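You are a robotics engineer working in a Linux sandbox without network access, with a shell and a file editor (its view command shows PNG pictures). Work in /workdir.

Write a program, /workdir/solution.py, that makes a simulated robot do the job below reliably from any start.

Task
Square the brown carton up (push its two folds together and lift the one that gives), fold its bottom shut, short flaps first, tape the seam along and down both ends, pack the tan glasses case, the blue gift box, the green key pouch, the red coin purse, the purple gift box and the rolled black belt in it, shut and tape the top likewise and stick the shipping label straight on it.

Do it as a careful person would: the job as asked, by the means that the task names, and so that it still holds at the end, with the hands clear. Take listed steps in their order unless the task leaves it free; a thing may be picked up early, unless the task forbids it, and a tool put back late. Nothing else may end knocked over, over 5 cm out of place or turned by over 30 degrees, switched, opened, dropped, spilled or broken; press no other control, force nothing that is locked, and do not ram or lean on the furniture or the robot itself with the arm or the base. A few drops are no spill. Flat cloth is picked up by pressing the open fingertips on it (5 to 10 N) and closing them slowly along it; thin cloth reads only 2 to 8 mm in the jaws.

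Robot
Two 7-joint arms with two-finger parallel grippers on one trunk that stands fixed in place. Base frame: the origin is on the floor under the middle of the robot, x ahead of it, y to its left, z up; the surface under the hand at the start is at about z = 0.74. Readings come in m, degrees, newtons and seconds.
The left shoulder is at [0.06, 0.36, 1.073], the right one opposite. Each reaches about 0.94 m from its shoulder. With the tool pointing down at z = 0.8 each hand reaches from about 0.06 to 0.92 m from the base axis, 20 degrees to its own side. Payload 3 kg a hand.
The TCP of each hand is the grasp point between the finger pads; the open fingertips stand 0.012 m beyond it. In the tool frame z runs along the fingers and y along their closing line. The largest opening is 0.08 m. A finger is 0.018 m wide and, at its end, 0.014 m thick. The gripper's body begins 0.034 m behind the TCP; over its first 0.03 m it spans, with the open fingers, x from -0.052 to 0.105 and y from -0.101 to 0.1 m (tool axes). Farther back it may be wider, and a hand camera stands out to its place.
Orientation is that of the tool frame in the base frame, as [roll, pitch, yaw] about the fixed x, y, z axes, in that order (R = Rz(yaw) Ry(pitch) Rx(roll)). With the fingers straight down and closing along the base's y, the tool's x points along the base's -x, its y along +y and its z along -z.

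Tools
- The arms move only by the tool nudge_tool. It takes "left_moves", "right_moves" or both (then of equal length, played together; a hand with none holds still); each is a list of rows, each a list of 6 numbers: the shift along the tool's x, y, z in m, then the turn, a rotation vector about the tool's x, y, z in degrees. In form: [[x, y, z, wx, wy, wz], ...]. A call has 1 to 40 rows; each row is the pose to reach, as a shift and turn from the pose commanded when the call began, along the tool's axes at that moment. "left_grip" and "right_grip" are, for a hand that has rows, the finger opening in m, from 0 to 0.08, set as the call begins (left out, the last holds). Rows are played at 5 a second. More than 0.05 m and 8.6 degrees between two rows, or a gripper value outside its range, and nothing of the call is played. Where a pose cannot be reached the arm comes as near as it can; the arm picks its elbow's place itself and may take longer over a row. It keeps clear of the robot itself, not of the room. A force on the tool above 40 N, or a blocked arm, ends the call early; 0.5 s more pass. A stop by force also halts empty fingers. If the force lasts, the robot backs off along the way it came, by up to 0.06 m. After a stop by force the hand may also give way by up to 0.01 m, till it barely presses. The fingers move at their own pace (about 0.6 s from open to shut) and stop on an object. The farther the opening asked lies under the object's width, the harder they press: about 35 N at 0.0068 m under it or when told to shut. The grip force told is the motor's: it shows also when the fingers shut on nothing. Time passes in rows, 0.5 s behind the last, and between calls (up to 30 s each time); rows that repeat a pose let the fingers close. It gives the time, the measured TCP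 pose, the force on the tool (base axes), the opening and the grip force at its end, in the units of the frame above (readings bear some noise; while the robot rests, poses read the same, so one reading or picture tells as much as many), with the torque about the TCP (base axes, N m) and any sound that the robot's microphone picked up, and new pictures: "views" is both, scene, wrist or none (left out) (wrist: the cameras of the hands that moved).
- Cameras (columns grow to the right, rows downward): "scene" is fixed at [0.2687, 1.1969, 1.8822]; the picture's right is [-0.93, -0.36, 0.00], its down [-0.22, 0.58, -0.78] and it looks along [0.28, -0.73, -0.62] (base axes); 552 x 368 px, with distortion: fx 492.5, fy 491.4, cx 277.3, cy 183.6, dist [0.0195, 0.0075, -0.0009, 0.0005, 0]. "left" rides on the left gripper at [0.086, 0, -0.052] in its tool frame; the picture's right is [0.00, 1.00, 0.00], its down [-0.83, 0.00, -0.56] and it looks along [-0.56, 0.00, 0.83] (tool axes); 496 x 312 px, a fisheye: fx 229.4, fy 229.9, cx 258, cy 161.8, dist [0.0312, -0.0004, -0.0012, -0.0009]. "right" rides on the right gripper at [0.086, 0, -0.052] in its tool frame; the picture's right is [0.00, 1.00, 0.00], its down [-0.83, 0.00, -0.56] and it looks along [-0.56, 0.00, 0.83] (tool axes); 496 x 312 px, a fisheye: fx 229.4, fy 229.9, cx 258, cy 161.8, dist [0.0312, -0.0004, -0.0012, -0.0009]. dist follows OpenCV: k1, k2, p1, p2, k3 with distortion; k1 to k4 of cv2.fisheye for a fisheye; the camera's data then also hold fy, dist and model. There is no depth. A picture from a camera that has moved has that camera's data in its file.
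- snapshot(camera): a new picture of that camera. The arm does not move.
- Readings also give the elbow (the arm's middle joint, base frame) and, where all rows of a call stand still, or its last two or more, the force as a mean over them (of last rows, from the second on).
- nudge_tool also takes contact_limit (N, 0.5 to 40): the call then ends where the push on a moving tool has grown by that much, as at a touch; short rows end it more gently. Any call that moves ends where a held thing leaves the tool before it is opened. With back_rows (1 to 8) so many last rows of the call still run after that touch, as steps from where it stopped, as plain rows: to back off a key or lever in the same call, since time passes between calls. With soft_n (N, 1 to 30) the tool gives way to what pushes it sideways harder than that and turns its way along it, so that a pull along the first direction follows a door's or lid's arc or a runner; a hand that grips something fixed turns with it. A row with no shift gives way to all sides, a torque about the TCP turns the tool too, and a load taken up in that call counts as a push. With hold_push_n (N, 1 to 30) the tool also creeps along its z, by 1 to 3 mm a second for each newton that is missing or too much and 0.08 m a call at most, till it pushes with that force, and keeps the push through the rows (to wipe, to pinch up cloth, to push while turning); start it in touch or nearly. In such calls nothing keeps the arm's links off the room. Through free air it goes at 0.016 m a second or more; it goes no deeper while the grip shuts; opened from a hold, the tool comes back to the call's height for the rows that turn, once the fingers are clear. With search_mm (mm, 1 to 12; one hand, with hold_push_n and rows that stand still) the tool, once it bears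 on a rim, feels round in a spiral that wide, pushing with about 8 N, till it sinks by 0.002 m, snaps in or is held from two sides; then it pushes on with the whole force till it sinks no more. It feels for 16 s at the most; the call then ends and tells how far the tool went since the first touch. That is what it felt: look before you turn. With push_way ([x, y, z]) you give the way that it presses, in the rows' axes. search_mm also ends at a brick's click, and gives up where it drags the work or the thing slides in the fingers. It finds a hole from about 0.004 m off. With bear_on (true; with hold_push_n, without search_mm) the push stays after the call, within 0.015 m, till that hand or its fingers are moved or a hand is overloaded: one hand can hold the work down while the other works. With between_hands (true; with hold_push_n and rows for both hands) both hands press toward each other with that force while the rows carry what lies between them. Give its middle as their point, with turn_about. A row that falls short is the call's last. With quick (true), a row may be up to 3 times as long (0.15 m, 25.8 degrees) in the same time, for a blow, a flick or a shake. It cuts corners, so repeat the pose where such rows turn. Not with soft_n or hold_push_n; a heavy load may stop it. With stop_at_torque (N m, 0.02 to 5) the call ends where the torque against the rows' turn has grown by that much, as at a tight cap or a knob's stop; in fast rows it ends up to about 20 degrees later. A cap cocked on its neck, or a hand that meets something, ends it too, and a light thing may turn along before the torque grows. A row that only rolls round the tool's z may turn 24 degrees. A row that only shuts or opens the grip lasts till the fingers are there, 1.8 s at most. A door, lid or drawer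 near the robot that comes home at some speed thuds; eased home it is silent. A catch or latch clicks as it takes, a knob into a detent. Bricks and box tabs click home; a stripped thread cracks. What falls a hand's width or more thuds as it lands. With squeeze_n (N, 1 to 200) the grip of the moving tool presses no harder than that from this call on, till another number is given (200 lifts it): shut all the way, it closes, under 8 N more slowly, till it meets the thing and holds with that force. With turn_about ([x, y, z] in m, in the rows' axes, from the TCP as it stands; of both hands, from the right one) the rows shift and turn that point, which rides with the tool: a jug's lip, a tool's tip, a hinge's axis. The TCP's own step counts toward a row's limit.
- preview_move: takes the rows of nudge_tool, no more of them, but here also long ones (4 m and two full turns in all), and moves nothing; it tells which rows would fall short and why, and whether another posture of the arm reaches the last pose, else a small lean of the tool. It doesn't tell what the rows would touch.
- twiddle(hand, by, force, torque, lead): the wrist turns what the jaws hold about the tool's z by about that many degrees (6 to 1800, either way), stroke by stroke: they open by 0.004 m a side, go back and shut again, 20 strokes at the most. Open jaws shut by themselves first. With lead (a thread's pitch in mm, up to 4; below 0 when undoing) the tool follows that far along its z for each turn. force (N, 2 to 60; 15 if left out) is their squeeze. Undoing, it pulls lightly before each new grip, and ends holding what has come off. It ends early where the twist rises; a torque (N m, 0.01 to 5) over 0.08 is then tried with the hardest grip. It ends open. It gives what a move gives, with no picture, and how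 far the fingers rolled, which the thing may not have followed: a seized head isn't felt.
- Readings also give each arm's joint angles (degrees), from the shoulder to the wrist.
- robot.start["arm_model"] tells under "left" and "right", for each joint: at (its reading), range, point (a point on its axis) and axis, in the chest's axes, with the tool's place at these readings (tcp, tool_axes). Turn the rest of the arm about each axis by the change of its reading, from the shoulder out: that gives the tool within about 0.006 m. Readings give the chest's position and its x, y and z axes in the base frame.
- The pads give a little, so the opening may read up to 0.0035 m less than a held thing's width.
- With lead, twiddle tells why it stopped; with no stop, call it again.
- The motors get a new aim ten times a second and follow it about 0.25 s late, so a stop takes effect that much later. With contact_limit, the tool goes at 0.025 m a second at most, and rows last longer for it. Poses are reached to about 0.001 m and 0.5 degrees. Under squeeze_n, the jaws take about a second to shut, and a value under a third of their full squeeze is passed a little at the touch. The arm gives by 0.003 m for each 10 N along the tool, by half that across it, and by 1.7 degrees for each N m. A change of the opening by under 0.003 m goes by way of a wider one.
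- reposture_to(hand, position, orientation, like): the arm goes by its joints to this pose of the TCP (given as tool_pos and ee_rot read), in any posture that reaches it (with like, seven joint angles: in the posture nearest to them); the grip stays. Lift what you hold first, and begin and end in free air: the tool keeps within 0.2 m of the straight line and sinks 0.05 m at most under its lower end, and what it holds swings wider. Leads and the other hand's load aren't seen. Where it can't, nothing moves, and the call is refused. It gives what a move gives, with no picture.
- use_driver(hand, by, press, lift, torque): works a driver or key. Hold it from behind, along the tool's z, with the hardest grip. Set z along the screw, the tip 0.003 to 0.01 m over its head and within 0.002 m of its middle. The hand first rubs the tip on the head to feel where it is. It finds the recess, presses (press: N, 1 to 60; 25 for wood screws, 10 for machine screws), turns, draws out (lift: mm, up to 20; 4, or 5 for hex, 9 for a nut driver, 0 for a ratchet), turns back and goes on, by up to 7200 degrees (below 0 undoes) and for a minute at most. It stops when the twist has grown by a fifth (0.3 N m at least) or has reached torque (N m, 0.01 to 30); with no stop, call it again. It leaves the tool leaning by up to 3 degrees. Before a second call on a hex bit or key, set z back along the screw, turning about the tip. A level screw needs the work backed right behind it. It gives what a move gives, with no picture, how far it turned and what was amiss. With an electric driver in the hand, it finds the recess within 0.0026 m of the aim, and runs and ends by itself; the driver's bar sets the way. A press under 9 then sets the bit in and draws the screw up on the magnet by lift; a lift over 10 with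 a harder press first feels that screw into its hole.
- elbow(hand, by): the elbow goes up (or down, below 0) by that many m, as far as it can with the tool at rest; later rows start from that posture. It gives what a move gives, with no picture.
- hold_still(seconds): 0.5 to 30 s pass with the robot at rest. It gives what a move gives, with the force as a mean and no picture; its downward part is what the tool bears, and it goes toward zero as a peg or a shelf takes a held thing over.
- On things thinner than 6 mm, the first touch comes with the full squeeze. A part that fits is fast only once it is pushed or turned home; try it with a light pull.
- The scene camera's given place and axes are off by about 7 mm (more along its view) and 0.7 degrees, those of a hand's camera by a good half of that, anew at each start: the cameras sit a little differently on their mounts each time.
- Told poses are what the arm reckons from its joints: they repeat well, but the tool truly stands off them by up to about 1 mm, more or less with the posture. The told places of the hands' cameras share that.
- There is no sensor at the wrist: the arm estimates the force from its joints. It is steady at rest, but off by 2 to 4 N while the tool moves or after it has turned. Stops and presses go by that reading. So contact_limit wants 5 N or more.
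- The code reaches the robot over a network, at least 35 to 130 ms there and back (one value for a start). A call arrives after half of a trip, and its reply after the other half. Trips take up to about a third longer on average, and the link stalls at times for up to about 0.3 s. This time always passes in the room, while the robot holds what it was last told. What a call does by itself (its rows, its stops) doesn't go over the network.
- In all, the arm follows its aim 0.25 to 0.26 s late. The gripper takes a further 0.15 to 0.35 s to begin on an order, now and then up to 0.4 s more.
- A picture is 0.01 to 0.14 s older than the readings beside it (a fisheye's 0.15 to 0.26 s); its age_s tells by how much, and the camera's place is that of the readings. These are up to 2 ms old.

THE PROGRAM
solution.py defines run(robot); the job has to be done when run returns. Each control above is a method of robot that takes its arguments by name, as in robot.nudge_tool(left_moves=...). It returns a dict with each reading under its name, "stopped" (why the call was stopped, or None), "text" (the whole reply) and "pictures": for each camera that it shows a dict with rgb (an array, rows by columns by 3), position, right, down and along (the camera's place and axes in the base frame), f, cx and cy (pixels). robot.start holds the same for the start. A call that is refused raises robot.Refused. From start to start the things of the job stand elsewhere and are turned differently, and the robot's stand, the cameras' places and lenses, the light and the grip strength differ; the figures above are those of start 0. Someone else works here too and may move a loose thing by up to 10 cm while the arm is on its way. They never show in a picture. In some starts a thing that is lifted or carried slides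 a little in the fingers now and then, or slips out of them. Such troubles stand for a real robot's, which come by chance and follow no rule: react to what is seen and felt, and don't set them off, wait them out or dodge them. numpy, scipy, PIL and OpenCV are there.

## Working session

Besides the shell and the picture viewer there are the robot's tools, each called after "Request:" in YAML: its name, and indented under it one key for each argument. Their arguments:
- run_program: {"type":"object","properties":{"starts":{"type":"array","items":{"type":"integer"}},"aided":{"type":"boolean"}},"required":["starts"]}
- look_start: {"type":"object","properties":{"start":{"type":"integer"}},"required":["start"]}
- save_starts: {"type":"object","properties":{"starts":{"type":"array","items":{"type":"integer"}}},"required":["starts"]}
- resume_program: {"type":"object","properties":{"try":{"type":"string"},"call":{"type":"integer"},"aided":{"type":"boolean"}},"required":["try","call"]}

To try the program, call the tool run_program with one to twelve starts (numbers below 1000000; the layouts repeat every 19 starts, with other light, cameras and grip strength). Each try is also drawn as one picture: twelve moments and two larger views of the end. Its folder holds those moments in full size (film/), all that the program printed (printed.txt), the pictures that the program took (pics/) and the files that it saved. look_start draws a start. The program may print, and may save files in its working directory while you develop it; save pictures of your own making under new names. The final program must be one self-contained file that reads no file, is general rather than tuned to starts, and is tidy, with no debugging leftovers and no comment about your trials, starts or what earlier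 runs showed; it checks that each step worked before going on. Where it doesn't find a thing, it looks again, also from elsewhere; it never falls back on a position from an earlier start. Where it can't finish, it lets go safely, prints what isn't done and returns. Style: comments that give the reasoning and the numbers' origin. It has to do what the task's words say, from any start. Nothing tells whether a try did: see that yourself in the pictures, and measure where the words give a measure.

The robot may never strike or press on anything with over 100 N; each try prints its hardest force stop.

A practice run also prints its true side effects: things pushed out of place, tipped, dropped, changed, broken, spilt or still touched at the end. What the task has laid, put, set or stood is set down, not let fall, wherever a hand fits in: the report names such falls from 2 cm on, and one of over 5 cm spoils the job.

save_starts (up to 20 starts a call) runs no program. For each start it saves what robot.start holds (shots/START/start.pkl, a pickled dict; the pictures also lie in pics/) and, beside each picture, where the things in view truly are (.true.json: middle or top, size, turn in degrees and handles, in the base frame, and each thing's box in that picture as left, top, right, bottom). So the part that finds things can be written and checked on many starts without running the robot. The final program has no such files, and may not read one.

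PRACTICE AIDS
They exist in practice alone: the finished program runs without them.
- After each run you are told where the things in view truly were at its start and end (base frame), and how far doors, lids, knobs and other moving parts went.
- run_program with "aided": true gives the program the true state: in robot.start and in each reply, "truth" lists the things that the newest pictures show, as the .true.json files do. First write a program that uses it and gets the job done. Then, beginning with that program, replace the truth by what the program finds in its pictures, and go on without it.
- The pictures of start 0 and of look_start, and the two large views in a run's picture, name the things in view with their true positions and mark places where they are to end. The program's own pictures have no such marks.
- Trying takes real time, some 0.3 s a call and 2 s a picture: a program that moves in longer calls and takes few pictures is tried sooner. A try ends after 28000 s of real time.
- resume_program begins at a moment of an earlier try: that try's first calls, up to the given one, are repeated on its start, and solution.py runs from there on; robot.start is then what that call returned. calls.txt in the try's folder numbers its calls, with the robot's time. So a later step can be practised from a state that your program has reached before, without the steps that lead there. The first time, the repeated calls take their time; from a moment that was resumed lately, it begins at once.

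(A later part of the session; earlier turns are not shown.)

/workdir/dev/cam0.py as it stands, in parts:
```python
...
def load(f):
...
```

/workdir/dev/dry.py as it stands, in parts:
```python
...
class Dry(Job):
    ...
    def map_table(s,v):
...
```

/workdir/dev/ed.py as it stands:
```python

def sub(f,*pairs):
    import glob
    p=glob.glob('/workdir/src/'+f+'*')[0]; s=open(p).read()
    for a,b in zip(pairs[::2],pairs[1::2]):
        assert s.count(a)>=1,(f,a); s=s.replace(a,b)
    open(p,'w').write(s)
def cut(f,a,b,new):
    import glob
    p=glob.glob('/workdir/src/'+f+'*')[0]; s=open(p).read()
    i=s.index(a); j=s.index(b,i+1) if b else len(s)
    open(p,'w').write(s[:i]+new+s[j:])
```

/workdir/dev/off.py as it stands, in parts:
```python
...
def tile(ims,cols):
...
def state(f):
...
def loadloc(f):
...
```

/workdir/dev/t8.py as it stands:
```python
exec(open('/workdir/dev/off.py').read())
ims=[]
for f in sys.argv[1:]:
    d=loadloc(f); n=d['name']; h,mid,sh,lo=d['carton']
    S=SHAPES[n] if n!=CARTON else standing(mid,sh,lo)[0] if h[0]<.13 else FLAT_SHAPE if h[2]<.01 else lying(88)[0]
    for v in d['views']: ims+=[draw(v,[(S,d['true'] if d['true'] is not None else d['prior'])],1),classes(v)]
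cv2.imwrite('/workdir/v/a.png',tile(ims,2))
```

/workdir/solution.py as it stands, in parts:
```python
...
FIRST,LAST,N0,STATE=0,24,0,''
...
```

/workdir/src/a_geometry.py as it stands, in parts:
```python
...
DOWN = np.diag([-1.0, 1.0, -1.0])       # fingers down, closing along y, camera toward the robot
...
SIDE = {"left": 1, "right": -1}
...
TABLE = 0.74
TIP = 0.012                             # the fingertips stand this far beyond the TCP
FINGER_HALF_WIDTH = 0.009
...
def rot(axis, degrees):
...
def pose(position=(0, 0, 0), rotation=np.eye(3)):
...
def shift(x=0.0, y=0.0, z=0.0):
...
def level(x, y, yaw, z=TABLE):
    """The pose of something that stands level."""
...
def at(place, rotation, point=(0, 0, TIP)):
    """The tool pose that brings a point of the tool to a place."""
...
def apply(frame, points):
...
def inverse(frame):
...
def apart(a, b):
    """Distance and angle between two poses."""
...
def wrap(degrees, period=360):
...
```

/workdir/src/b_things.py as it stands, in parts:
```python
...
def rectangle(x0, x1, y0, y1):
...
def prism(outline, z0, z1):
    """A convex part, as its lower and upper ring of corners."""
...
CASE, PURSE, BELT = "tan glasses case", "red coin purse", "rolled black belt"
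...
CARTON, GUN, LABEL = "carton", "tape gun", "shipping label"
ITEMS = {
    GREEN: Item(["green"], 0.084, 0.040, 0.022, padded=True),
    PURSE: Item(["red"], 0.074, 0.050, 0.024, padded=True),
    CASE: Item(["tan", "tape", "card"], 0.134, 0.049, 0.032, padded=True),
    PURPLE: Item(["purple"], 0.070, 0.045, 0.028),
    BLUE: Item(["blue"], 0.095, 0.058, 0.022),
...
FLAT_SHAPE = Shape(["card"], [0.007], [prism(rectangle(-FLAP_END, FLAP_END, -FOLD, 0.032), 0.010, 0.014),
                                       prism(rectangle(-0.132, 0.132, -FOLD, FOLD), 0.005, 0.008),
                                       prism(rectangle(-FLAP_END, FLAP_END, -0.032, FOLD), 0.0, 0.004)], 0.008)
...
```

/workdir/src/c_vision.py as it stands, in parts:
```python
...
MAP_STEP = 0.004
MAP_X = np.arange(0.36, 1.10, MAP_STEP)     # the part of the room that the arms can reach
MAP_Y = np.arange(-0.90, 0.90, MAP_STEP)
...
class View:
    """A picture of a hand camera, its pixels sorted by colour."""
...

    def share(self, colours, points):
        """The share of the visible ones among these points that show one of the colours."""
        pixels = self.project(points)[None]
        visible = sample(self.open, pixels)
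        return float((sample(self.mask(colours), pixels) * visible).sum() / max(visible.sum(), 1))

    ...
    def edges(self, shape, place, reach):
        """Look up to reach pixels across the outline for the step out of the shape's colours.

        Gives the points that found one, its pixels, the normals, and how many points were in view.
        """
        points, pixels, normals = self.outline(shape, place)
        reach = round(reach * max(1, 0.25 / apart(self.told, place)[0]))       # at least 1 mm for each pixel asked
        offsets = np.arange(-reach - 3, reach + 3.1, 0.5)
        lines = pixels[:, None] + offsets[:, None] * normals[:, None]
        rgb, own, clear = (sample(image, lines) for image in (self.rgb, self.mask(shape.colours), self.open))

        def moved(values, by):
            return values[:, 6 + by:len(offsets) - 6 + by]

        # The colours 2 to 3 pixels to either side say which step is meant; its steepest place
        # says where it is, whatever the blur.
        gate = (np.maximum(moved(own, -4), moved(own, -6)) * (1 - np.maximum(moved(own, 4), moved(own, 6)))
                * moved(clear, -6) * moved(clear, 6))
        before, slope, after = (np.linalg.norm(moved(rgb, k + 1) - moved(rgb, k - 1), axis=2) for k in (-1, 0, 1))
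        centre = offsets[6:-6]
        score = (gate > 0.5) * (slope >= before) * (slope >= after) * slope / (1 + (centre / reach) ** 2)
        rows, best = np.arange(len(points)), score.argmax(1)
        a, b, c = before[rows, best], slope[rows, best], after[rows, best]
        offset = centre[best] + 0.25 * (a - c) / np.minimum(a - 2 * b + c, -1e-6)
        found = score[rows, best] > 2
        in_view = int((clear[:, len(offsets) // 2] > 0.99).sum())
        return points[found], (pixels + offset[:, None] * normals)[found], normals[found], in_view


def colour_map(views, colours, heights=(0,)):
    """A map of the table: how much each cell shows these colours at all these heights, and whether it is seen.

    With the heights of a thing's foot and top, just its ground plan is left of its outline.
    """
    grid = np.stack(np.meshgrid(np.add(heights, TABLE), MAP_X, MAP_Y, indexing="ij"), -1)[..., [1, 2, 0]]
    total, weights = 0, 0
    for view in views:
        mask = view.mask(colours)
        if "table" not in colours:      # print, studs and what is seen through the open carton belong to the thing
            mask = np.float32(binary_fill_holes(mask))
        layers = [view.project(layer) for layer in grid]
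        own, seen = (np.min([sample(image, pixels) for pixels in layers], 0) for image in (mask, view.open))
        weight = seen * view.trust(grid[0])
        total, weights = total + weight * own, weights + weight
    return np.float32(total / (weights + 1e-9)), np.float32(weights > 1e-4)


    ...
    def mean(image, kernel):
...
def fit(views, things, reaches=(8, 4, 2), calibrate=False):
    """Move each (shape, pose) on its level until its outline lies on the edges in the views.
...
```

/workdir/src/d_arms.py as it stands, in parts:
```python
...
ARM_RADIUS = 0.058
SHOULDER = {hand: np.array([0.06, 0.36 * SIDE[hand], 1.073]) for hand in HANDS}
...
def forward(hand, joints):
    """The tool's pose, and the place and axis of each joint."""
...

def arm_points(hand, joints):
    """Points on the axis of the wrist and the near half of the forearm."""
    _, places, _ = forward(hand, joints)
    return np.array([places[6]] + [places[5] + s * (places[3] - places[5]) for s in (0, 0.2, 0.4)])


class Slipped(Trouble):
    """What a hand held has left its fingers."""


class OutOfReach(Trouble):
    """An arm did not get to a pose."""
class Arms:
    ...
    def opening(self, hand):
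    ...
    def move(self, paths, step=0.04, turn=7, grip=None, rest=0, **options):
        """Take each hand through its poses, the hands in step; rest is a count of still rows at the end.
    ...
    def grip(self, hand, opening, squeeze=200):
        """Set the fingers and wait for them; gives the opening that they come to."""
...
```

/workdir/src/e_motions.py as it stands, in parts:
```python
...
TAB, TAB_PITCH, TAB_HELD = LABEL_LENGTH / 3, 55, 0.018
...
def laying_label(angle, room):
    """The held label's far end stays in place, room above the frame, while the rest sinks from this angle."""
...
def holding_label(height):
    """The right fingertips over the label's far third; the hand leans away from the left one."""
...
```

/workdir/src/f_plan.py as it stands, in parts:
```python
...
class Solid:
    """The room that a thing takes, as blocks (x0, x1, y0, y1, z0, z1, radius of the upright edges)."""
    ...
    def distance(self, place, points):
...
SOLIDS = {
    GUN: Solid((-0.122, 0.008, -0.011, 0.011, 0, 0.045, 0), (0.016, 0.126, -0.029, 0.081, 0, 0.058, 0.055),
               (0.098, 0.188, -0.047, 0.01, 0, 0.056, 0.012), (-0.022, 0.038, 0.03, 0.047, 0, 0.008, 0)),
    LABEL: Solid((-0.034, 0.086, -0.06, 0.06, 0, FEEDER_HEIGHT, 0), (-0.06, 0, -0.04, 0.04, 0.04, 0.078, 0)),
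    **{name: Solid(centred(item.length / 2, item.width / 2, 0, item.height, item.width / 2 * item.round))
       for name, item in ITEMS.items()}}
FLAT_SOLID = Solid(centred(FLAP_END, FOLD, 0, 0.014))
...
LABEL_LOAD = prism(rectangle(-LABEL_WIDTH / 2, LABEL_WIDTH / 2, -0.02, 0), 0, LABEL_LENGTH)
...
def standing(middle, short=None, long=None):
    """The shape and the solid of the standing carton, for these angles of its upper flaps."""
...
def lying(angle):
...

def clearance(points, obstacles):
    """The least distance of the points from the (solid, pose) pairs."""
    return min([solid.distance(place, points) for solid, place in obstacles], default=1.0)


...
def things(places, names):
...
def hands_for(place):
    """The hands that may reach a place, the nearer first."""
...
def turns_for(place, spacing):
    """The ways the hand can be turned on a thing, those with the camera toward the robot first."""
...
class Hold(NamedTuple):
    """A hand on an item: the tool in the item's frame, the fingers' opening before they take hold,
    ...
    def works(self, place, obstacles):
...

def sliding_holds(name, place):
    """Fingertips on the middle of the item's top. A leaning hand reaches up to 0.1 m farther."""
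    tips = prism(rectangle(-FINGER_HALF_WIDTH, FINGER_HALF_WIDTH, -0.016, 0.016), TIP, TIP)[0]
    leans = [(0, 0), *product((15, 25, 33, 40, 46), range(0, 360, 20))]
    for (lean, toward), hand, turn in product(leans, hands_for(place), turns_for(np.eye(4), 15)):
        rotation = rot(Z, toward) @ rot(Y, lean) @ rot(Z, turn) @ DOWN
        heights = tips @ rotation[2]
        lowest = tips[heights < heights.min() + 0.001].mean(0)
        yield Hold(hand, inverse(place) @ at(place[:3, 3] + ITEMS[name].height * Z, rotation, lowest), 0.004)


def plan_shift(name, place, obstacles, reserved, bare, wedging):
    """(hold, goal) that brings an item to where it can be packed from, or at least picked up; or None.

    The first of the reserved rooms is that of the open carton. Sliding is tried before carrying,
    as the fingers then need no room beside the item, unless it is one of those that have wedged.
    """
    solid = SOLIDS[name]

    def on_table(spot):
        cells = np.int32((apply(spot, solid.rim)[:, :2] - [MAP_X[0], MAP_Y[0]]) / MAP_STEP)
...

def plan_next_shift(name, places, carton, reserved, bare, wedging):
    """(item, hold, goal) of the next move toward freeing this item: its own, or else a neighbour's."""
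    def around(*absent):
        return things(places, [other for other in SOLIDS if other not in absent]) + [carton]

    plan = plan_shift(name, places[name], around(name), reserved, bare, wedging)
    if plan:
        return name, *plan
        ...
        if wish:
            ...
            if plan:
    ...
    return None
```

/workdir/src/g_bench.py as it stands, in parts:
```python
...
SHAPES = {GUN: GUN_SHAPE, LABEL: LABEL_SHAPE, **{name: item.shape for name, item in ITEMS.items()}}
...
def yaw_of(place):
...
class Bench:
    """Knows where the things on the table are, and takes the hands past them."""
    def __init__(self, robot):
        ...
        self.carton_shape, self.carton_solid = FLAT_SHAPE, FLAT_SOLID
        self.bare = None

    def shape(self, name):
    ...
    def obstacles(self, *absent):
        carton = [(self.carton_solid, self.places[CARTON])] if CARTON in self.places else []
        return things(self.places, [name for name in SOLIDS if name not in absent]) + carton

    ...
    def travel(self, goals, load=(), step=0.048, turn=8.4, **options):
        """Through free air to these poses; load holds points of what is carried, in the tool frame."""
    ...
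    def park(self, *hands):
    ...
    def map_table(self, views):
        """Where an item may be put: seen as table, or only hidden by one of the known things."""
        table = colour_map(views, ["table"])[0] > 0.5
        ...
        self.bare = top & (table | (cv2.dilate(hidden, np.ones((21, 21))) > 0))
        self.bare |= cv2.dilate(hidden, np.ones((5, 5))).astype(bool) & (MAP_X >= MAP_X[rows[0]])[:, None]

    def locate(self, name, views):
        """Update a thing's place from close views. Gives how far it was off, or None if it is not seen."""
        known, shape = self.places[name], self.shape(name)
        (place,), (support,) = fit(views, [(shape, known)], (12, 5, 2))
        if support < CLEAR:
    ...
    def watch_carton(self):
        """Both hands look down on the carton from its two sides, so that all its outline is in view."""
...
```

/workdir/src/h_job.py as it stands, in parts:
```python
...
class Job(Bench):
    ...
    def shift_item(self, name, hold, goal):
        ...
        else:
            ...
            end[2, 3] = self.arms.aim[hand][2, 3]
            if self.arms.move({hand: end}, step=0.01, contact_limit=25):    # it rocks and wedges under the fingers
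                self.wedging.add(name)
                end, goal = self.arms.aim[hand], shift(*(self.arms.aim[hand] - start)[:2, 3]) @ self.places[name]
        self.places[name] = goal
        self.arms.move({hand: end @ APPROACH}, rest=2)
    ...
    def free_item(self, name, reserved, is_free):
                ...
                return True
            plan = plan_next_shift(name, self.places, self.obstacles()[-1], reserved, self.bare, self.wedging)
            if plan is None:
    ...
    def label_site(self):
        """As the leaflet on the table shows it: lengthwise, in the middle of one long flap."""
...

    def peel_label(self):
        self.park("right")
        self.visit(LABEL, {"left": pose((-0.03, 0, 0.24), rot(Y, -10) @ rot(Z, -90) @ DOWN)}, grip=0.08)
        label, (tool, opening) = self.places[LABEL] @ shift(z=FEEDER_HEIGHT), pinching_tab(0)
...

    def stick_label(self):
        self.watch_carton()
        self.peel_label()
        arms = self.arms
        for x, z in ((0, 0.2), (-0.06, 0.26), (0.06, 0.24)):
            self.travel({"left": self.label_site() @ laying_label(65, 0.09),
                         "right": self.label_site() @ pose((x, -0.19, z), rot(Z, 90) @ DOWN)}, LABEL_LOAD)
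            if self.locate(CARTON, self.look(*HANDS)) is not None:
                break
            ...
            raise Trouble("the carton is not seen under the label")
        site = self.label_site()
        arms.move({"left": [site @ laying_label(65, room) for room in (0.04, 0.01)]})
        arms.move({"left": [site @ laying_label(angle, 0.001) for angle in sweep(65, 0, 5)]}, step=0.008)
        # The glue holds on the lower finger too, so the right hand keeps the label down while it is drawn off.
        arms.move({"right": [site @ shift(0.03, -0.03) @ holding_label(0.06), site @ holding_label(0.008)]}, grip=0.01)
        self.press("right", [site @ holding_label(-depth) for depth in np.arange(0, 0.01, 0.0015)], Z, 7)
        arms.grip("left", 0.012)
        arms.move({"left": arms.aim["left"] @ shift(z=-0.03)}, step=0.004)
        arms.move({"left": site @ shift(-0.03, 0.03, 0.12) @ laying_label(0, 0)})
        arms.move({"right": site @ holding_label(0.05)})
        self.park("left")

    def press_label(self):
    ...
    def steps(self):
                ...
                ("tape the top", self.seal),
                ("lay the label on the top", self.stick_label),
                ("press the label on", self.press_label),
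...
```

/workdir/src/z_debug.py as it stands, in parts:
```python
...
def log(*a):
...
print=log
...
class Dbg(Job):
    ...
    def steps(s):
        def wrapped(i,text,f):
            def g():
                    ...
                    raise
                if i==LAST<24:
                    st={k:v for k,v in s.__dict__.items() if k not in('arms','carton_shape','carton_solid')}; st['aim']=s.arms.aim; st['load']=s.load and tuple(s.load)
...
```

```bash
cd /workdir && cat > /tmp/e.py <<'E'
exec(open('/workdir/dev/ed.py').read())
cut('d_','def arm_points','class Slipped','''def arm_points(hand, joints):
    """Middles of balls of ARM_RADIUS that fill the wrist and the near half of the forearm.

    The forearm holds the wrist from one side, and so bulges toward the robot's middle.
    """
    _, places, axes = forward(hand, joints)
    return np.array([places[6]] + [places[5] + share * (places[3] - places[5]) - SIDE[hand] * bulge * axes[5]
                                   for share, bulge in ((0, 0), (0, 0.075), (0.2, 0.055), (0.4, 0.045), (0.55, 0))])


''')
sub('f_','''    """Fingertips on the middle of the item's top. A leaning hand reaches up to 0.1 m farther."""''',
'''    """Fingertips on the middle of the item's top.

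    The hand always leans, for under flat fingertips an item may wedge, and it then reaches up to 0.1 m farther.
    """''',
'''    leans = [(0, 0), *product((15, 25, 33, 40, 46), range(0, 360, 20))]
    for (lean, toward), hand, turn in product(leans, hands_for(place), turns_for(np.eye(4), 15)):''',
'''    for lean, toward, hand, turn in product((15, 25, 33, 40, 46, 52, 58), range(0, 360, 20),
                                            hands_for(place), turns_for(np.eye(4), 15)):''')
E
python3 /tmp/e.py
cat > /tmp/a.py <<'E'
exec(open('/workdir/dev/off.py').read())
st=state('runs/064_start169/state_218.pkl')
P=st['places']
for n,p in P.items(): print(n,np.round(p[:2,3],3),round(yaw_of(p)))
cs=standing(st['middle'],st['short'],st['long'])[1]
obs=things(P,[n for n in SOLIDS if n!=PURSE])+[(cs,P[CARTON])]
t=time.time()
H=[h for h in sliding_holds(PURSE,P[PURSE]) if h.works(P[PURSE],obs)]
print(len(H),time.time()-t)
for h in H[:10]: T=P[PURSE]@h.tool; print(h.hand,T[:3,2].round(2),T[:3,0].round(2))
b=st['bare']; im=np.uint8(b*255)
im=cv2.cvtColor(im,cv2.COLOR_GRAY2BGR)
for s,p in obs+things(P,[PURSE]):
    for q in apply(p,s.rim): cv2.circle(im,(int((q[1]-MAP_Y[0])/MAP_STEP),int((q[0]-MAP_X[0])/MAP_STEP)),0,(0,0,255),-1)
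cv2.imwrite('v/a.png',cv2.resize(im[::-1,::-1],None,fx=2,fy=2,interpolation=cv2.INTER_NEAREST))
t=time.time(); print(plan_next_shift(PURSE,P,obs[-1],obs[-1:],b,set()),time.time()-t)
E
python3 /tmp/a.py
```

```text
carton [0.618 0.051] -92
tape gun [ 0.762 -0.183] -3
shipping label [0.855 0.453] 15
green key pouch [ 0.629 -0.357] 40
red coin purse [0.962 0.327] 74
tan glasses case [0.673 0.571] -75
purple gift box [ 0.746 -0.322] -82
rolled black belt [0.689 0.435] 12
0 0.2641146183013916
None 2.1328506469726562
```

View /workdir/v/a.png

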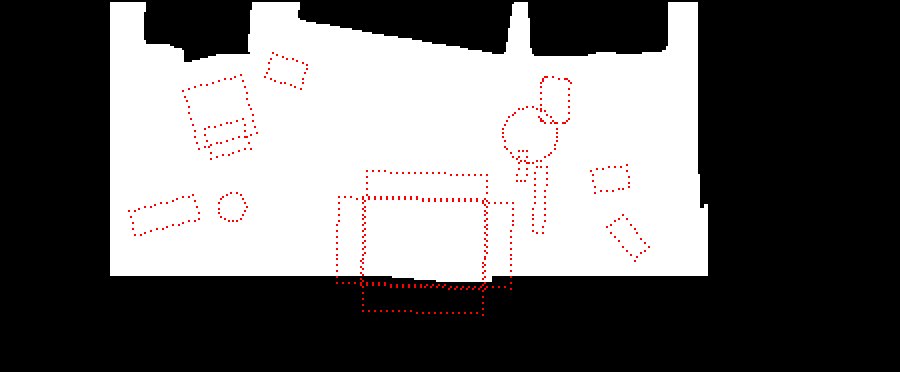

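```bash
cd /workdir && cat > /tmp/a.py <<'E'
import glob,re,pickle,numpy as np
for f in sorted(glob.glob('runs/0[4-6]*/log.txt')):
    L=open(f).read().split('\n'); n=0; step=''
    for l in L:
        m=re.match(r' c(\d+)',l)
        if m: n=int(m[1])
        if l.startswith('STEP'): step=l[:8]
        m=re.match(r'LOC (\w+) \((.*?)\).*off (\w+)',l)
        if m and m[1]!='carton' and (m[3]=='None' or int(m[3])>15):
            fs=[f.replace('log.txt','loc_%d.pkl'%k) for k in (n,n+1,n+2)]
            fs=[x for x in fs if glob.glob(x)]
            if fs:
                d=pickle.load(open(fs[0],'rb')); a,b=d['prior'],d['true']
                if b is None: continue
                r=lambda T:min(np.hypot(T[0,3]-.06,T[1,3]-s*.36) for s in(1,-1))
                print(f[5:17],step,m[1],a[:2,3].round(3),b[:2,3].round(3),'d %.3f r %.3f->%.3f base %.3f'%(np.linalg.norm((a-b)[:2,3]),r(a),r(b),np.hypot(*b[:2,3])))
E
python3 /tmp/a.py; grep -h "SHIFT" runs/06*/log.txt | wc -l;  grep -h -A14 "SHIFT.*slide" runs/062_start175/log.txt | cut -c1-100 | head -60
```

```text
050_start116 STEP 1 m red [0.734 0.24 ] [0.735 0.24 ] d 0.001 r 0.685->0.686 base 0.773
051_start129 STEP 12  green [ 0.602 -0.439] [ 0.684 -0.455] d 0.084 r 0.547->0.631 base 0.822
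051_start129 STEP 12  green [ 0.666 -0.456] [ 0.684 -0.455] d 0.018 r 0.613->0.631 base 0.822
052_start129 STEP 12  green [ 0.602 -0.439] [ 0.684 -0.455] d 0.084 r 0.547->0.631 base 0.822
052_start129 STEP 12  green [ 0.666 -0.453] [ 0.684 -0.455] d 0.018 r 0.613->0.631 base 0.822
052_start129 STEP 15  purple [ 0.917 -0.477] [ 0.919 -0.475] d 0.003 r 0.865->0.867 base 1.034
053_start129 STEP 12  tan [0.608 0.481] [0.638 0.478] d 0.030 r 0.561->0.590 base 0.797
054_start129 STEP 12  tan [0.608 0.481] [0.638 0.478] d 0.030 r 0.561->0.590 base 0.797
054_start129 STEP 13  purple [ 0.917 -0.477] [ 0.919 -0.475] d 0.003 r 0.865->0.867 base 1.034
054_start129 STEP 13  purple [ 0.918 -0.48 ] [ 0.911 -0.478] d 0.008 r 0.866->0.859 base 1.029
054_start129 STEP 13  purple [ 0.918 -0.481] [ 0.911 -0.478] d 0.007 r 0.866->0.859 base 1.029
054_start129 STEP 13  purple [ 0.918 -0.48 ] [ 0.911 -0.478] d 0.007 r 0.866->0.859 base 1.029
054_start129 STEP 13  purple [ 0.918 -0.481] [ 0.911 -0.478] d 0.008 r 0.867->0.859 base 1.029
054_start129 STEP 13  purple [ 0.901 -0.473] [ 0.911 -0.478] d 0.011 r 0.849->0.859 base 1.029
054_start129 STEP 13  purple [ 0.918 -0.481] [ 0.911 -0.478] d 0.008 r 0.867->0.859 base 1.029
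054_start129 STEP 13  purple [ 0.901 -0.473] [ 0.911 -0.478] d 0.011 r 0.848->0.859 base 1.029
055_start129 STEP 12  tan [0.608 0.481] [0.638 0.478] d 0.030 r 0.561->0.590 base 0.797
055_start129 STEP 13  purple [ 0.917 -0.477] [ 0.919 -0.475] d 0.003 r 0.865->0.867 base 1.034
056_start129 STEP 12  blue [ 0.818 -0.485] [ 0.833 -0.403] d 0.083 r 0.768->0.774 base 0.925
056_start129 STEP 16  purple [ 0.917 -0.477] [ 0.919 -0.475] d 0.003 r 0.865->0.867 base 1.034
060_start133 STEP 14  green [ 0.814 -0.523] [ 0.818 -0.508] d 0.015 r 0.771->0.772 base 0.963
060_start143 STEP 15  tan [0.685 0.504] [0.608 0.521] d 0.079 r 0.641->0.571 base 0.801
063_start153 STEP 1 m red [0.824 0.294] [0.857 0.21 ] d 0.090 r 0.767->0.811 base 0.882
064_start153 STEP 22  shipping [0.792 0.422] [ 0.637 -0.047] d 0.494 r 0.735->0.656 base 0.639
064_start153 STEP 22  shipping [0.792 0.422] [ 0.637 -0.047] d 0.494 r 0.735->0.656 base 0.639
064_start153 STEP 22  shipping [0.792 0.422] [ 0.637 -0.047] d 0.494 r 0.735->0.656 base 0.639
064_start153 STEP 22  shipping [0.792 0.422] [ 0.637 -0.047] d 0.494 r 0.735->0.656 base 0.639
064_start169 STEP 1 m red [0.938 0.275] [0.963 0.328] d 0.059 r 0.882->0.904 base 1.017
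064_start169 STEP 12  blue [ 0.892 -0.334] [ 0.893 -0.335] d 0.001 r 0.833->0.833 base 0.954
38
SHIFT red coin purse left slide 686 492 740
 c10 t36 |L 560 380 1080 F2,2,1 w80 |R 560 -380 1080 F-1,-2,0 w80 
 c11 t38 reposture_to |R 560 -380 1080 F-2,-1,-1 w80 
 c12 t40 |L 625 458 846 F2,0,0 w80 
LOC red (624 459 -38.0) err(-2 2 -1) off 1 f1.00
 c14 t43 |L 625 458 782 F0,1,1 w4 
 c15 t43 |L 625 458 782 F0,1,1 w4 
 c16 t45 |L 625 458 776 F0,1,3 w4 
 c17 t46 |L 625 458 776 F0,1,4 w4 
 c18 t47 |L 625 458 776 F-1,1,6 w4 
 c19 t48 |L 626 459 776 F-1,-1,2 w3  STOP stopped in row 2 (left hand): the force on the tool passed
TROUBLE a move was stopped: stopped in row 2 (left hand): the force on the tool passed its limit at 
Trying to make room round the carton: a move was stopped: stopped in row 2 (left hand): the force on
 c20 t49 |L 626 459 776 F2,0,6 w3 
 c21 t50 |L 626 459 776 F2,0,6 w3 
--
SHIFT red coin purse left slide 685 494 740
 c30 t68 |L 560 380 1079 F0,2,1 w80 |R 560 -380 1080 F-1,1,0 w80 
 c31 t71 |L 623 459 846 F0,2,0 w80 
LOC red (623 458 -37.9) err(-1 1 0) off 2 f1.00
 c33 t73 |L 623 458 782 F0,1,1 w4 
 c34 t74 |L 622 458 782 F0,1,1 w4 
 c35 t75 |L 622 458 776 F1,2,3 w4 
 c36 t76 |L 622 458 776 F0,2,4 w4 
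 c37 t78 |L 622 458 776 F-1,1,7 w4 
 c38 t80 |L 685 493 776 F-3,-1,5 w4 
 c39 t81 |L 685 494 844 F0,0,0 w4 
 c40 t83 |L 685 494 844 F0,1,1 w80 
LOC red (685 494 -37.6) err(-1 2 -1) off 1 f1.00
 c42 t88 |L 654 362 1040 F2,-4,2 w80 |R 654 -17 1040 F-4,-2,0 w80 
LOC carton (684 173 22.3) err(-0 1 0) off 0 f0.91
--
SHIFT purple gift box right slide 780 -276 740
 c267 t659 |L 559 379 1080 F0,0,-1 w80 
 c268 t665 |R 890 -224 844 F-4,-7,2 w80 
LOC purple (927 -237 43.9) err(1 1 -0) off 2 f0.97
SHIFT purple gift box right slide 782 -276 740
 c270 t674 |R 561 -382 1080 F0,0,1 w80 
 c271 t680 |R 891 -236 844 F-4,-8,0 w80 
LOC purple (927 -237 44.2) err(1 1 0) off 1 f0.97
 c273 t682 |R 926 -222 791 F-6,-5,2 w3 
 c274 t683 |R 926 -223 791 F-6,-5,1 w3 
 c275 t685 |R 926 -222 786 F-6,-6,3 w3 
 c276 t686 |R 926 -223 785 F-4,-7,3 w3 
 c277 t687 |R 926 -223 785 F-5,-6,4 w3 
 c278 t688 |R 926 -223 785 F-6,-7,6 w4 
 c279 t689 |R 926 -223 785 F-7,-6,8 w3 
 c280 t693 |R 783 -261 785 F-2,-5,7 w3 
 c281 t694 |R 745 -275 840 F-5,-5,1 w3 
 c282 t696 |R 745 -275 840 F-6,-5,0 w80 
LOC purple (778 -275 44.2) err(1 2 0) off 4 f0.97
--
SHIFT rolled black belt left slide 811 695 740
 c299 t731 |R 559 -380 1079 F1,1,-2 w80 
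 c300 t737 |L 838 671 848 F0,-6,2 w80 
LOC rolled (872 680 21.5) err(2 0 -0) off 3 f1.00
 c302 t739 |L 878 671 794 F2,-4,2 w4 
 c303 t740 |L 878 671 794 F2,-5,1 w4 
 c304 t742 |L 878 671 789 F1,-7,3 w4 
 c305 t743 |L 879 672 789 F3,-7,5 w4 
```

```bash
cd /workdir && cat > /tmp/a.py <<'E'
exec(open('/workdir/dev/off.py').read())
for r in np.arange(.875,.91,.004):
    P=level(.06+r,.36,70)
    H=[h for h in sliding_holds(PURSE,P) if h.works(P,[])]
    print(round(r,3),len(H),sorted({round(np.degrees(np.arccos(-(P@h.tool)[2,2]))) for h in H}))
E
python3 /tmp/a.py; grep -h "^LOC" runs/06[0-4]*/log.txt | grep -v "carton\|tape\|shipping" | awk '{print}' | wc -l; grep -h -B1 -A22 "SHIFT.*slide" runs/06*/log.txt | grep -A1 -B3 "w80 *$" | grep -B3 LOC | grep "LOC" | cut -c1-80 | head -50
```

```text
0.875 147 [33, 40, 46, 52, 58]
0.879 115 [40, 46, 52, 58]
0.883 82 [40, 46, 52, 58]
0.887 52 [40, 46, 52, 58]
0.891 19 [46, 52, 58]
0.895 6 [52, 58]
0.899 0 []
0.903 0 []
0.907 0 []
101
LOC carton (619 -88 -4.8) err(1 1 0) off 4 f0.85
LOC red (904 -104 43.6) err(0 -0 1) off 2 f1.00
LOC red (858 -78 42.5) err(0 0 1) off 3 f1.00
LOC red (860 -78 42.3) err(2 -0 0) off 2 f1.00
LOC red (822 -176 90.1) err(3 1 0) off 2 f1.00
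LOC tan (752 233 -94.9) err(-1 1 0) off 1 f1.00
LOC carton (619 -88 -4.8) err(1 1 0) off 0 f0.84
LOC carton (616 -88 -5.0) err(1 0 -0) off 1 f0.84
LOC tan (753 232 -95.1) err(-0 1 -0) off 1 f1.00
LOC tan (721 346 -94.8) err(-0 0 0) off 2 f1.00
LOC rolled (665 213 -48.0) err(-2 0 -0) off 3 f1.00
LOC rolled (626 255 -48.0) err(-2 1 -0) off 0 f1.00
LOC carton (616 -89 -5.0) err(1 0 0) off 0 f0.84
LOC green (820 -502 -63.1) err(2 3 -1) off 3 f1.00
LOC green (820 -505 -63.0) err(2 3 -1) off 20 f0.96
LOC green (819 -504 -63.1) err(1 4 -1) off 1 f0.99
LOC green (815 -523 -63.1) err(2 4 -1) off 1 f1.00
LOC green (813 -527 -61.5) err(-0 -0 1) off 6 f0.82
LOC red (625 457 -38.2) err(-1 0 -1) off 1 f1.00
LOC red (684 491 -37.8) err(0 0 0) off 3 f1.00
LOC carton (684 172 22.4) err(0 -0 0) off 1 f0.93
LOC carton (621 217 1.2) err(1 -0 0) off 8 f0.85
LOC carton (626 27 2.4) err(0 2 0) off 13 f0.84
LOC red (886 220 76.3) err(0 -1 0) off 3 f1.00
LOC red (817 204 75.9) err(1 -1 -0) off 1 f1.00
LOC carton (626 27 2.5) err(-0 2 0) off 0 f0.83
LOC purple (890 -410 -76.4) err(-1 1 1) off 3 f0.71 s0.88 f0.77
LOC purple (850 -398 -71.9) err(-1 1 0) off 4 f0.92
LOC purple (851 -398 -72.2) err(-0 1 -0) off 0 f0.97
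LOC red (624 459 -38.0) err(-2 2 -1) off 2 f1.00
LOC red (625 538 -38.1) err(-2 2 -0) off 1 f1.00
LOC carton (684 174 22.4) err(0 2 0) off 3 f0.88
LOC carton (620 230 1.7) err(0 2 -0) off 7 f0.88
LOC red (608 428 -59.0) err(0 -0 0) off 2 f1.00
LOC red (607 496 -58.6) err(1 0 -1) off 1 f1.00
LOC carton (673 149 17.5) err(-1 -1 -1) off 1 f0.88
LOC carton (621 186 2.0) err(0 -0 -0) off 9 f0.87
LOC red (624 459 -38.0) err(-2 2 -1) off 1 f1.00
LOC carton (683 173 22.3) err(-1 1 0) off 2 f0.92
LOC red (623 458 -37.9) err(-1 1 0) off 2 f1.00
LOC red (685 494 -37.6) err(-1 2 -1) off 1 f1.00
LOC carton (684 173 22.3) err(-0 1 0) off 0 f0.91
LOC carton (619 220 0.8) err(0 0 -0) off 5 f0.87
LOC purple (927 -237 43.9) err(1 1 -0) off 2 f0.97
LOC purple (927 -237 44.2) err(1 1 0) off 1 f0.97
LOC purple (778 -275 44.2) err(1 2 0) off 4 f0.97
LOC purple (777 -278 44.2) err(0 -1 0) off 2 f0.99
LOC rolled (872 680 21.5) err(2 0 -0) off 3 f1.00
LOC rolled (810 694 21.5) err(2 0 -0) off 1 f0.99
LOC rolled (810 696 21.5) err(2 2 -0) off 1 f0.99
```

```bash
cd /workdir && ls runs | cut -c1-3 | uniq -c | awk '$1>3' | tr '\n' ' '; ls runs/036_start* -d | tr '\n' ' '; ls runs/036_start3 runs/036_start3/pics; cat dev/t5.py | head -30; for f in runs/*/state_9.pkl; do s=${f#*start}; s=${s%%/*}; echo -n "$((s%19)) "; done
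```

```text
      6 037       4 038       4 050       4 060       4 063 exec(open('/workdir/dev/off.py').read())
def sim(s):
    P=truth(s); t0=time.time()
    st=plan_station(P); way=plan_drag(P); g=way[-1]
    ys=[P[n][1,3] for n in ITEMS]; bare=((MAP_X>.55)&(MAP_X<1.0))[:,None]&((MAP_Y>min(min(ys)-.06,P[CARTON][1,3]-.55))&(MAP_Y<max(max(ys)+.08,P[CARTON][1,3]+.58)))
    box=(standing(ON_BOTTOM,SPREAD,SPREAD)[1],across(st))
    o=['%2d'%s]
    def fix(n,carton,res,tag):
        for k in range(4):
            ob=things(P,[m for m in SOLIDS if m!=n])
            if gap(SOLIDS[n],P[n],res[1:])>0.004 and (tag=='A' or packing_hold(n,P[n],ob+res[:1])): return True
            r=plan_next_shift(n,P,carton,res,bare)
            if not r: o.append('%s:%s FAIL %d/%d'%(tag,n.split()[0],sum(h.works(P[n],ob+[carton]) for h in sliding_holds(n,P[n])),sum(h.works(P[n],[]) for h in sliding_holds(n,P[n])))); return False
            m,*r=r; o.append('%s:%s %s%.0f'%(tag,m.split()[0],'carry' if r[0].width else 'slide',100*apart(r[1],P[m])[0])); P[m]=r[1]
    for n in ITEMS: fix(n,(FLAT_SOLID,P[CARTON]),[box,(TURNING_ROOM,st),(SQUARING_ROOM,g)]+[(FLAT_SOLID,w) for w in way],'A')
    for n in ITEMS:
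        if abs(P[n][1,3]-st[1,3])<0.3: fix(n,(FLAT_SOLID,g),[box,(TURNING_ROOM,st),(SQUARING_ROOM,g)],'B')
    for n in ITEMS: fix(n,box,[box],'C'); del P[n]
    return '  '.join(o)+'  t%.0f'%(time.time()-t0)
from multiprocessing import Pool
for r in Pool(2).imap(sim,eval(sys.argv[1])): print(r)
15 0 1 2 6 11 15 0 4 7 10 4 7 4 7 1 3 9 17 1 17 ls: cannot access 'runs/036_start*': No such file or directory
ls: cannot access 'runs/036_start3': No such file or directory
ls: cannot access 'runs/036_start3/pics': No such file or directory
```

View /workdir/shots/1/pics/000_scene.png

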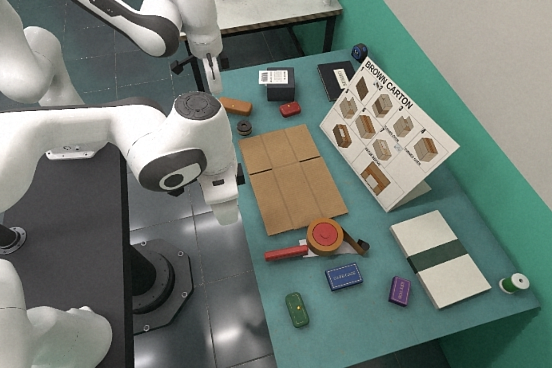

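```bash
cd /workdir && python3 dev/t8.py runs/064_start169/loc_176.pkl runs/064_start169/loc_189.pkl && python3 - <<'E'
import cv2
im=cv2.imread('/workdir/v/a.png'); print(im.shape)
E
```

```text
(624, 992, 3)
```

View /workdir/v/a.png

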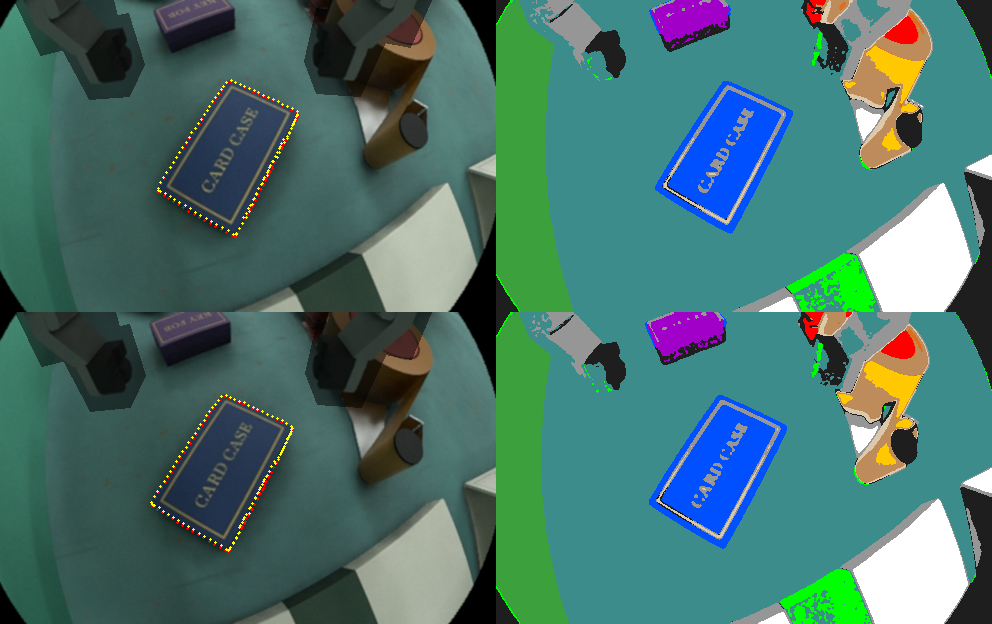

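```bash
cd /workdir && cat > dev/t10.py <<'E'
exec(open('/workdir/dev/off.py').read())
import pickle
cv2.setNumThreads(1)
m0=View.mask
def m1(s,c): return np.float32(binary_fill_holes(m0(s,c)))
def m2(s,c): return np.float32(binary_fill_holes(cv2.morphologyEx(m0(s,c),cv2.MORPH_CLOSE,np.ones((3,3)))))
def m3(s,c): return np.float32(binary_fill_holes(cv2.morphologyEx(m0(s,c),cv2.MORPH_CLOSE,cv2.getStructuringElement(cv2.MORPH_ELLIPSE,(7,7)))))
def one(f):
    d=pickle.load(open(f,'rb')); n=d['name']
    if d['true'] is None or (n==CARTON)!=('carton' in sys.argv) or apart(d['prior'],d['true'])[0]>.02: return
    d=loadloc(f); h,mid,sh,lo=d['carton']
    S=SHAPES[n] if n!=CARTON else standing(mid,sh,lo)[0] if h[0]<.13 else FLAT_SHAPE if h[2]<.01 else lying(88)[0]
    o=[]
    for m in (m0,m1,m2,m3):
        View.mask=m
        (p,),(s,)=fit(d['views'],[(S,d['prior'])],(12,5,2))
        o.append((s,1000*apart(p,d['true'])[0],abs(wrap(yaw_of(p)-yaw_of(d['true']),180))*(n!=BELT)))
    return f,n,np.array(o)
from multiprocessing import Pool
R=[r for r in Pool(2).map(one,sorted(glob.glob('runs/06*/loc_*.pkl'))) if r]
for n in sorted({r[1] for r in R}):
    A=np.array([r[2] for r in R if r[1]==n]); print(n,len(A))
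    for k in range(4): print('   sup mean %.2f min %.2f  err mean %.1f max %.1f  yaw mean %.1f max %.1f'%(A[:,k,0].mean(),A[:,k,0].min(),A[:,k,1].mean(),A[:,k,1].max(),A[:,k,2].mean(),A[:,k,2].max()))
E
time OMP_NUM_THREADS=1 python3 dev/t10.py; time OMP_NUM_THREADS=1 python3 dev/t10.py carton
```

```text
blue gift box 11
   sup mean 0.85 min 0.47  err mean 2.5 max 8.5  yaw mean 0.7 max 5.5
   sup mean 0.98 min 0.95  err mean 1.0 max 1.8  yaw mean 0.2 max 0.6
   sup mean 0.98 min 0.95  err mean 1.0 max 1.8  yaw mean 0.2 max 0.6
   sup mean 0.98 min 0.95  err mean 1.0 max 1.8  yaw mean 0.2 max 0.6
green key pouch 9
   sup mean 0.94 min 0.82  err mean 2.4 max 4.1  yaw mean 0.8 max 1.1
   sup mean 0.94 min 0.83  err mean 2.3 max 4.1  yaw mean 0.8 max 1.3
   sup mean 0.94 min 0.83  err mean 2.3 max 4.1  yaw mean 0.8 max 1.3
   sup mean 0.94 min 0.83  err mean 2.3 max 4.1  yaw mean 0.8 max 1.3
purple gift box 14
   sup mean 0.95 min 0.71  err mean 1.2 max 4.3  yaw mean 0.3 max 0.6
   sup mean 0.95 min 0.73  err mean 1.3 max 4.3  yaw mean 0.3 max 0.7
   sup mean 0.95 min 0.73  err mean 1.3 max 4.3  yaw mean 0.3 max 0.7
   sup mean 0.95 min 0.78  err mean 1.3 max 4.3  yaw mean 0.3 max 0.7
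red coin purse 36
   sup mean 1.00 min 1.00  err mean 1.5 max 3.4  yaw mean 0.4 max 1.2
   sup mean 1.00 min 1.00  err mean 1.5 max 3.4  yaw mean 0.4 max 1.2
   sup mean 1.00 min 1.00  err mean 1.5 max 3.4  yaw mean 0.4 max 1.2
   sup mean 1.00 min 1.00  err mean 1.5 max 3.4  yaw mean 0.4 max 1.2
rolled black belt 17
   sup mean 0.98 min 0.92  err mean 1.9 max 2.9  yaw mean 0.0 max 0.0
   sup mean 0.98 min 0.92  err mean 1.9 max 2.9  yaw mean 0.0 max 0.0
   sup mean 0.98 min 0.92  err mean 1.8 max 2.9  yaw mean 0.0 max 0.0
   sup mean 0.98 min 0.94  err mean 1.9 max 2.9  yaw mean 0.0 max 0.0
shipping label 5
   sup mean 0.96 min 0.83  err mean 1.6 max 2.3  yaw mean 0.3 max 0.9
   sup mean 0.96 min 0.83  err mean 1.6 max 2.3  yaw mean 0.3 max 0.9
   sup mean 0.96 min 0.83  err mean 1.6 max 2.3  yaw mean 0.3 max 0.9
   sup mean 0.95 min 0.82  err mean 1.6 max 2.3  yaw mean 0.3 max 1.0
tan glasses case 11
   sup mean 1.00 min 1.00  err mean 1.5 max 2.2  yaw mean 0.2 max 0.4
   sup mean 1.00 min 1.00  err mean 1.5 max 2.2  yaw mean 0.2 max 0.4
   sup mean 1.00 min 1.00  err mean 1.5 max 2.2  yaw mean 0.2 max 0.4
   sup mean 1.00 min 1.00  err mean 1.5 max 2.2  yaw mean 0.2 max 0.4
carton 246
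   sup mean 0.86 min 0.57  err mean 2.7 max 6.3  yaw mean 0.7 max 2.1
   sup mean 0.85 min 0.57  err mean 2.7 max 6.3  yaw mean 0.7 max 2.1
   sup mean 0.85 min 0.59  err mean 2.7 max 6.3  yaw mean 0.7 max 2.2
   sup mean 0.85 min 0.59  err mean 2.7 max 6.2  yaw mean 0.7 max 2.3
real	0m16.315s
user	0m27.317s
sys	0m1.757s

real	1m5.915s
user	1m57.521s
sys	0m4.269s
```

```bash
cd /workdir && cat > /tmp/e.py <<'E'
exec(open('/workdir/dev/ed.py').read())
sub('c_','''    def share(self, colours, points):''','''    def region(self, colours):
        """Where a thing of these colours is, with its print and studs, and what is seen through it."""
        return np.float32(binary_fill_holes(cv2.morphologyEx(self.mask(colours), cv2.MORPH_CLOSE, np.ones((3, 3)))))

    def share(self, colours, points):''',
'''(self.rgb, self.mask(shape.colours), self.open))''','''(self.rgb, self.region(shape.colours), self.open))''',
'''        mask = view.mask(colours)
        if "table" not in colours:      # print, studs and what is seen through the open carton belong to the thing
            mask = np.float32(binary_fill_holes(mask))
''','''        mask = view.mask(colours) if "table" in colours else view.region(colours)
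''')
cut('f_','def sliding_holds','def plan_shift','''def sliding_holds(name, place):
    """Fingertips on the item's top: on its middle, or nearer if that is out of reach.

    The hand always leans, for under flat fingertips an item may wedge; leaning, it also reaches farther.
    """
    tips = prism(rectangle(-FINGER_HALF_WIDTH, FINGER_HALF_WIDTH, -0.016, 0.016), TIP, TIP)[0]
    top = place[:3, 3] + ITEMS[name].height * Z
    for nearer, lean, hand in product(np.arange(0, 0.045, 0.006), (15, 25, 33, 40, 46, 52), hands_for(place)):
        way = (SHOULDER[hand] - top) * (1, 1, 0)
        spot = top + nearer * way / np.linalg.norm(way)
        if SOLIDS[name].distance(place, [spot - 0.01 * Z]) > -0.005:
            continue
        for toward, turn in product(range(0, 360, 20), turns_for(np.eye(4), 15)):
            rotation = rot(Z, toward) @ rot(Y, lean) @ rot(Z, turn) @ DOWN
            heights = tips @ rotation[2]
            lowest = tips[heights < heights.min() + 0.001].mean(0)
            yield Hold(hand, inverse(place) @ at(spot, rotation, lowest), 0.004)


''')
cut('f_','def plan_next_shift','    plan = plan_shift(name, places[name], around(name), r','''def plan_next_shift(name, places, around, reserved, bare, wedging):
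    """(item, hold, goal) of the next move toward freeing this item: its own, or else a neighbour's.

    around(*names) gives all obstacles but those named.
    """
''')
sub('f_','''def clearance(points, obstacles):''','''def clutter(points):
    """(solid, pose) of something at the back of the table that covers these points of the map.

    Books and papers are low. The leaflet, which alone is wider than 0.33 m, is a tent card that leans back.
    """
    place = max((level(*points[:, :2].mean(0), yaw) for yaw in range(-24, 25, 3)),
                key=lambda frame: apply(inverse(frame), points)[:, 0].min())
    x, y, _ = apply(inverse(place), points).T
    layers = [(0, 0.1), (0.1, 0.2), (0.2, 0.3)] if np.ptp(y) > 0.33 else [(0, 0.03)]
    return Solid(*[(x.min() + z0 / 3, x.min() + 0.15, y.min(), y.max(), z0, z1, 0) for z0, z1 in layers]), place


def clearance(points, obstacles):''')
sub('g_','''        self.bare = None
''','''        self.bare, self.clutter = None, []
''','''return things(self.places, [name for name in SOLIDS if name not in absent]) + carton''',
'''return self.clutter + things(self.places, [name for name in SOLIDS if name not in absent]) + carton''',
'''"""Where an item may be put: seen as table, or only hidden by one of the known things."""''',
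'''"""An item may be put where the table is seen, or only hidden by a known thing; the rest is clutter."""''',
'''(MAP_X >= MAP_X[rows[0]])[:, None]
''','''(MAP_X >= MAP_X[rows[0]])[:, None]
        count, patches = cv2.connectedComponents(cv2.morphologyEx(np.uint8(top & ~self.bare), cv2.MORPH_OPEN, np.ones((7, 7))))
        for rows, columns in (np.nonzero(patches == patch) for patch in range(1, count)):
            if MAP_X[rows].min() > 0.88:        # nearer patches are the known things' shadows
                self.clutter.append(clutter(np.column_stack([MAP_X[rows], MAP_Y[columns], np.full(len(rows), TABLE)])))
''')
sub('h_','''plan_next_shift(name, self.places, self.obstacles()[-1], reserved''','''plan_next_shift(name, self.places, self.obstacles, reserved''',
'''            if self.arms.move({hand: end}, step=0.01, contact_limit=25):    # it rocks and wedges under the fingers
                self.wedging.add(name)
                end, goal = self.arms.aim[hand], shift(*(self.arms.aim[hand] - start)[:2, 3]) @ self.places[name]
''','''            self.wedging.add(name)      # unless it gets there without a stop
            if self.arms.move({hand: end}, step=0.01, contact_limit=25):
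                end, goal = self.arms.aim[hand], shift(*(self.arms.aim[hand] - start)[:2, 3]) @ self.places[name]
            else:
                self.wedging.remove(name)
''','''    def peel_label(self):
        self.park("right")''','''    def peel_label(self):
        self.watch_carton()
        self.park("right")''','''    def stick_label(self):
        self.watch_carton()
        self.peel_label()
        arms = self.arms
        for x, z in ((0, 0.2), (-0.06, 0.26), (0.06, 0.24)):
            self.travel({"left": self.label_site() @ laying_label(65, 0.09),
                         "right": self.label_site() @ pose((x, -0.19, z), rot(Z, 90) @ DOWN)}, LABEL_LOAD)
''','''    def lay_label(self):
        arms = self.arms
        if arms.opening("left") > 0.01:     # they were opened after a trouble; the label hangs on by its glue
            arms.grip("left", 0, squeeze=15)
        for x, z in ((0, 0.2), (-0.06, 0.26), (0.06, 0.24)):
            watching = self.label_site() @ pose((x, -0.19, z), rot(Z, 90) @ DOWN)
            self.travel({"left": self.label_site() @ laying_label(65, 0.09), "right": watching}, LABEL_LOAD)
''','''        arms.move({"right": [site @ shift(0.03, -0.03) @ holding_label(0.06), site @ holding_label(0.008)]}, grip=0.01)
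''','''        way_in = [site @ shift(0.03, -0.03) @ holding_label(0.06), site @ holding_label(0.008)]
        arms.move({"right": way_in}, grip=0.01)
''','''        arms.move({"left": site @ shift(-0.03, 0.03, 0.12) @ laying_label(0, 0)})
        arms.move({"right": site @ holding_label(0.05)})
        self.park("left")
''','''        arms.move({"right": way_in[::-1] + [watching]})
''','''        site = self.label_site()
        self.travel({"right": site @ at((TAB, 0, 0.05), DOWN)})''','''        site = self.label_site()
        self.park("left")
        self.travel({"right": site @ at((TAB, 0, 0.05), DOWN)})''',
'''                ("lay the label on the top", self.stick_label),''','''                ("peel the label off its feeder", self.peel_label),
                ("lay the label on the top", self.lay_label),''')
sub('z_','i==LAST<24','i==LAST<25')
E
python3 /tmp/e.py && src/mk.py 25 && cat > /tmp/a.py <<'E'
exec(open('/workdir/dev/off.py').read())
import pickle
ims=[]; out={}
for f in sorted(glob.glob('runs/*/sur_9.pkl'))[::-1]:
    s=int(f.split('start')[1].split('/')[0])%19
    if s in out: continue
    try: d=loadloc(f); st=state(f.replace('sur_','state_'))
    except Exception as e: continue
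    b=Bench.__new__(Bench); b.places=st['places']; b.carton_solid=FLAT_SOLID; b.clutter=[]; b.map_table(d['views'])
    out[s]=(b.bare,[(c.__dict__,p) for c,p in b.clutter])
    im=cv2.cvtColor(np.uint8(b.bare*155+100),cv2.COLOR_GRAY2BGR)
    for so,p in b.obstacles():
        for q in apply(p,so.rim): cv2.circle(im,(int((q[1]-MAP_Y[0])/MAP_STEP),int((q[0]-MAP_X[0])/MAP_STEP)),1,(0,0,255),-1)
    im=im[::-1,::-1].copy(); cv2.putText(im,str(s),(5,170),0,.7,(0,255,255),2); ims.append(im)
pickle.dump(out,open('dev/bare.pkl','wb'))
cv2.imwrite('v/a.png',tile(ims,3))
E
python3 /tmp/a.py
```

```text
(no output)
```

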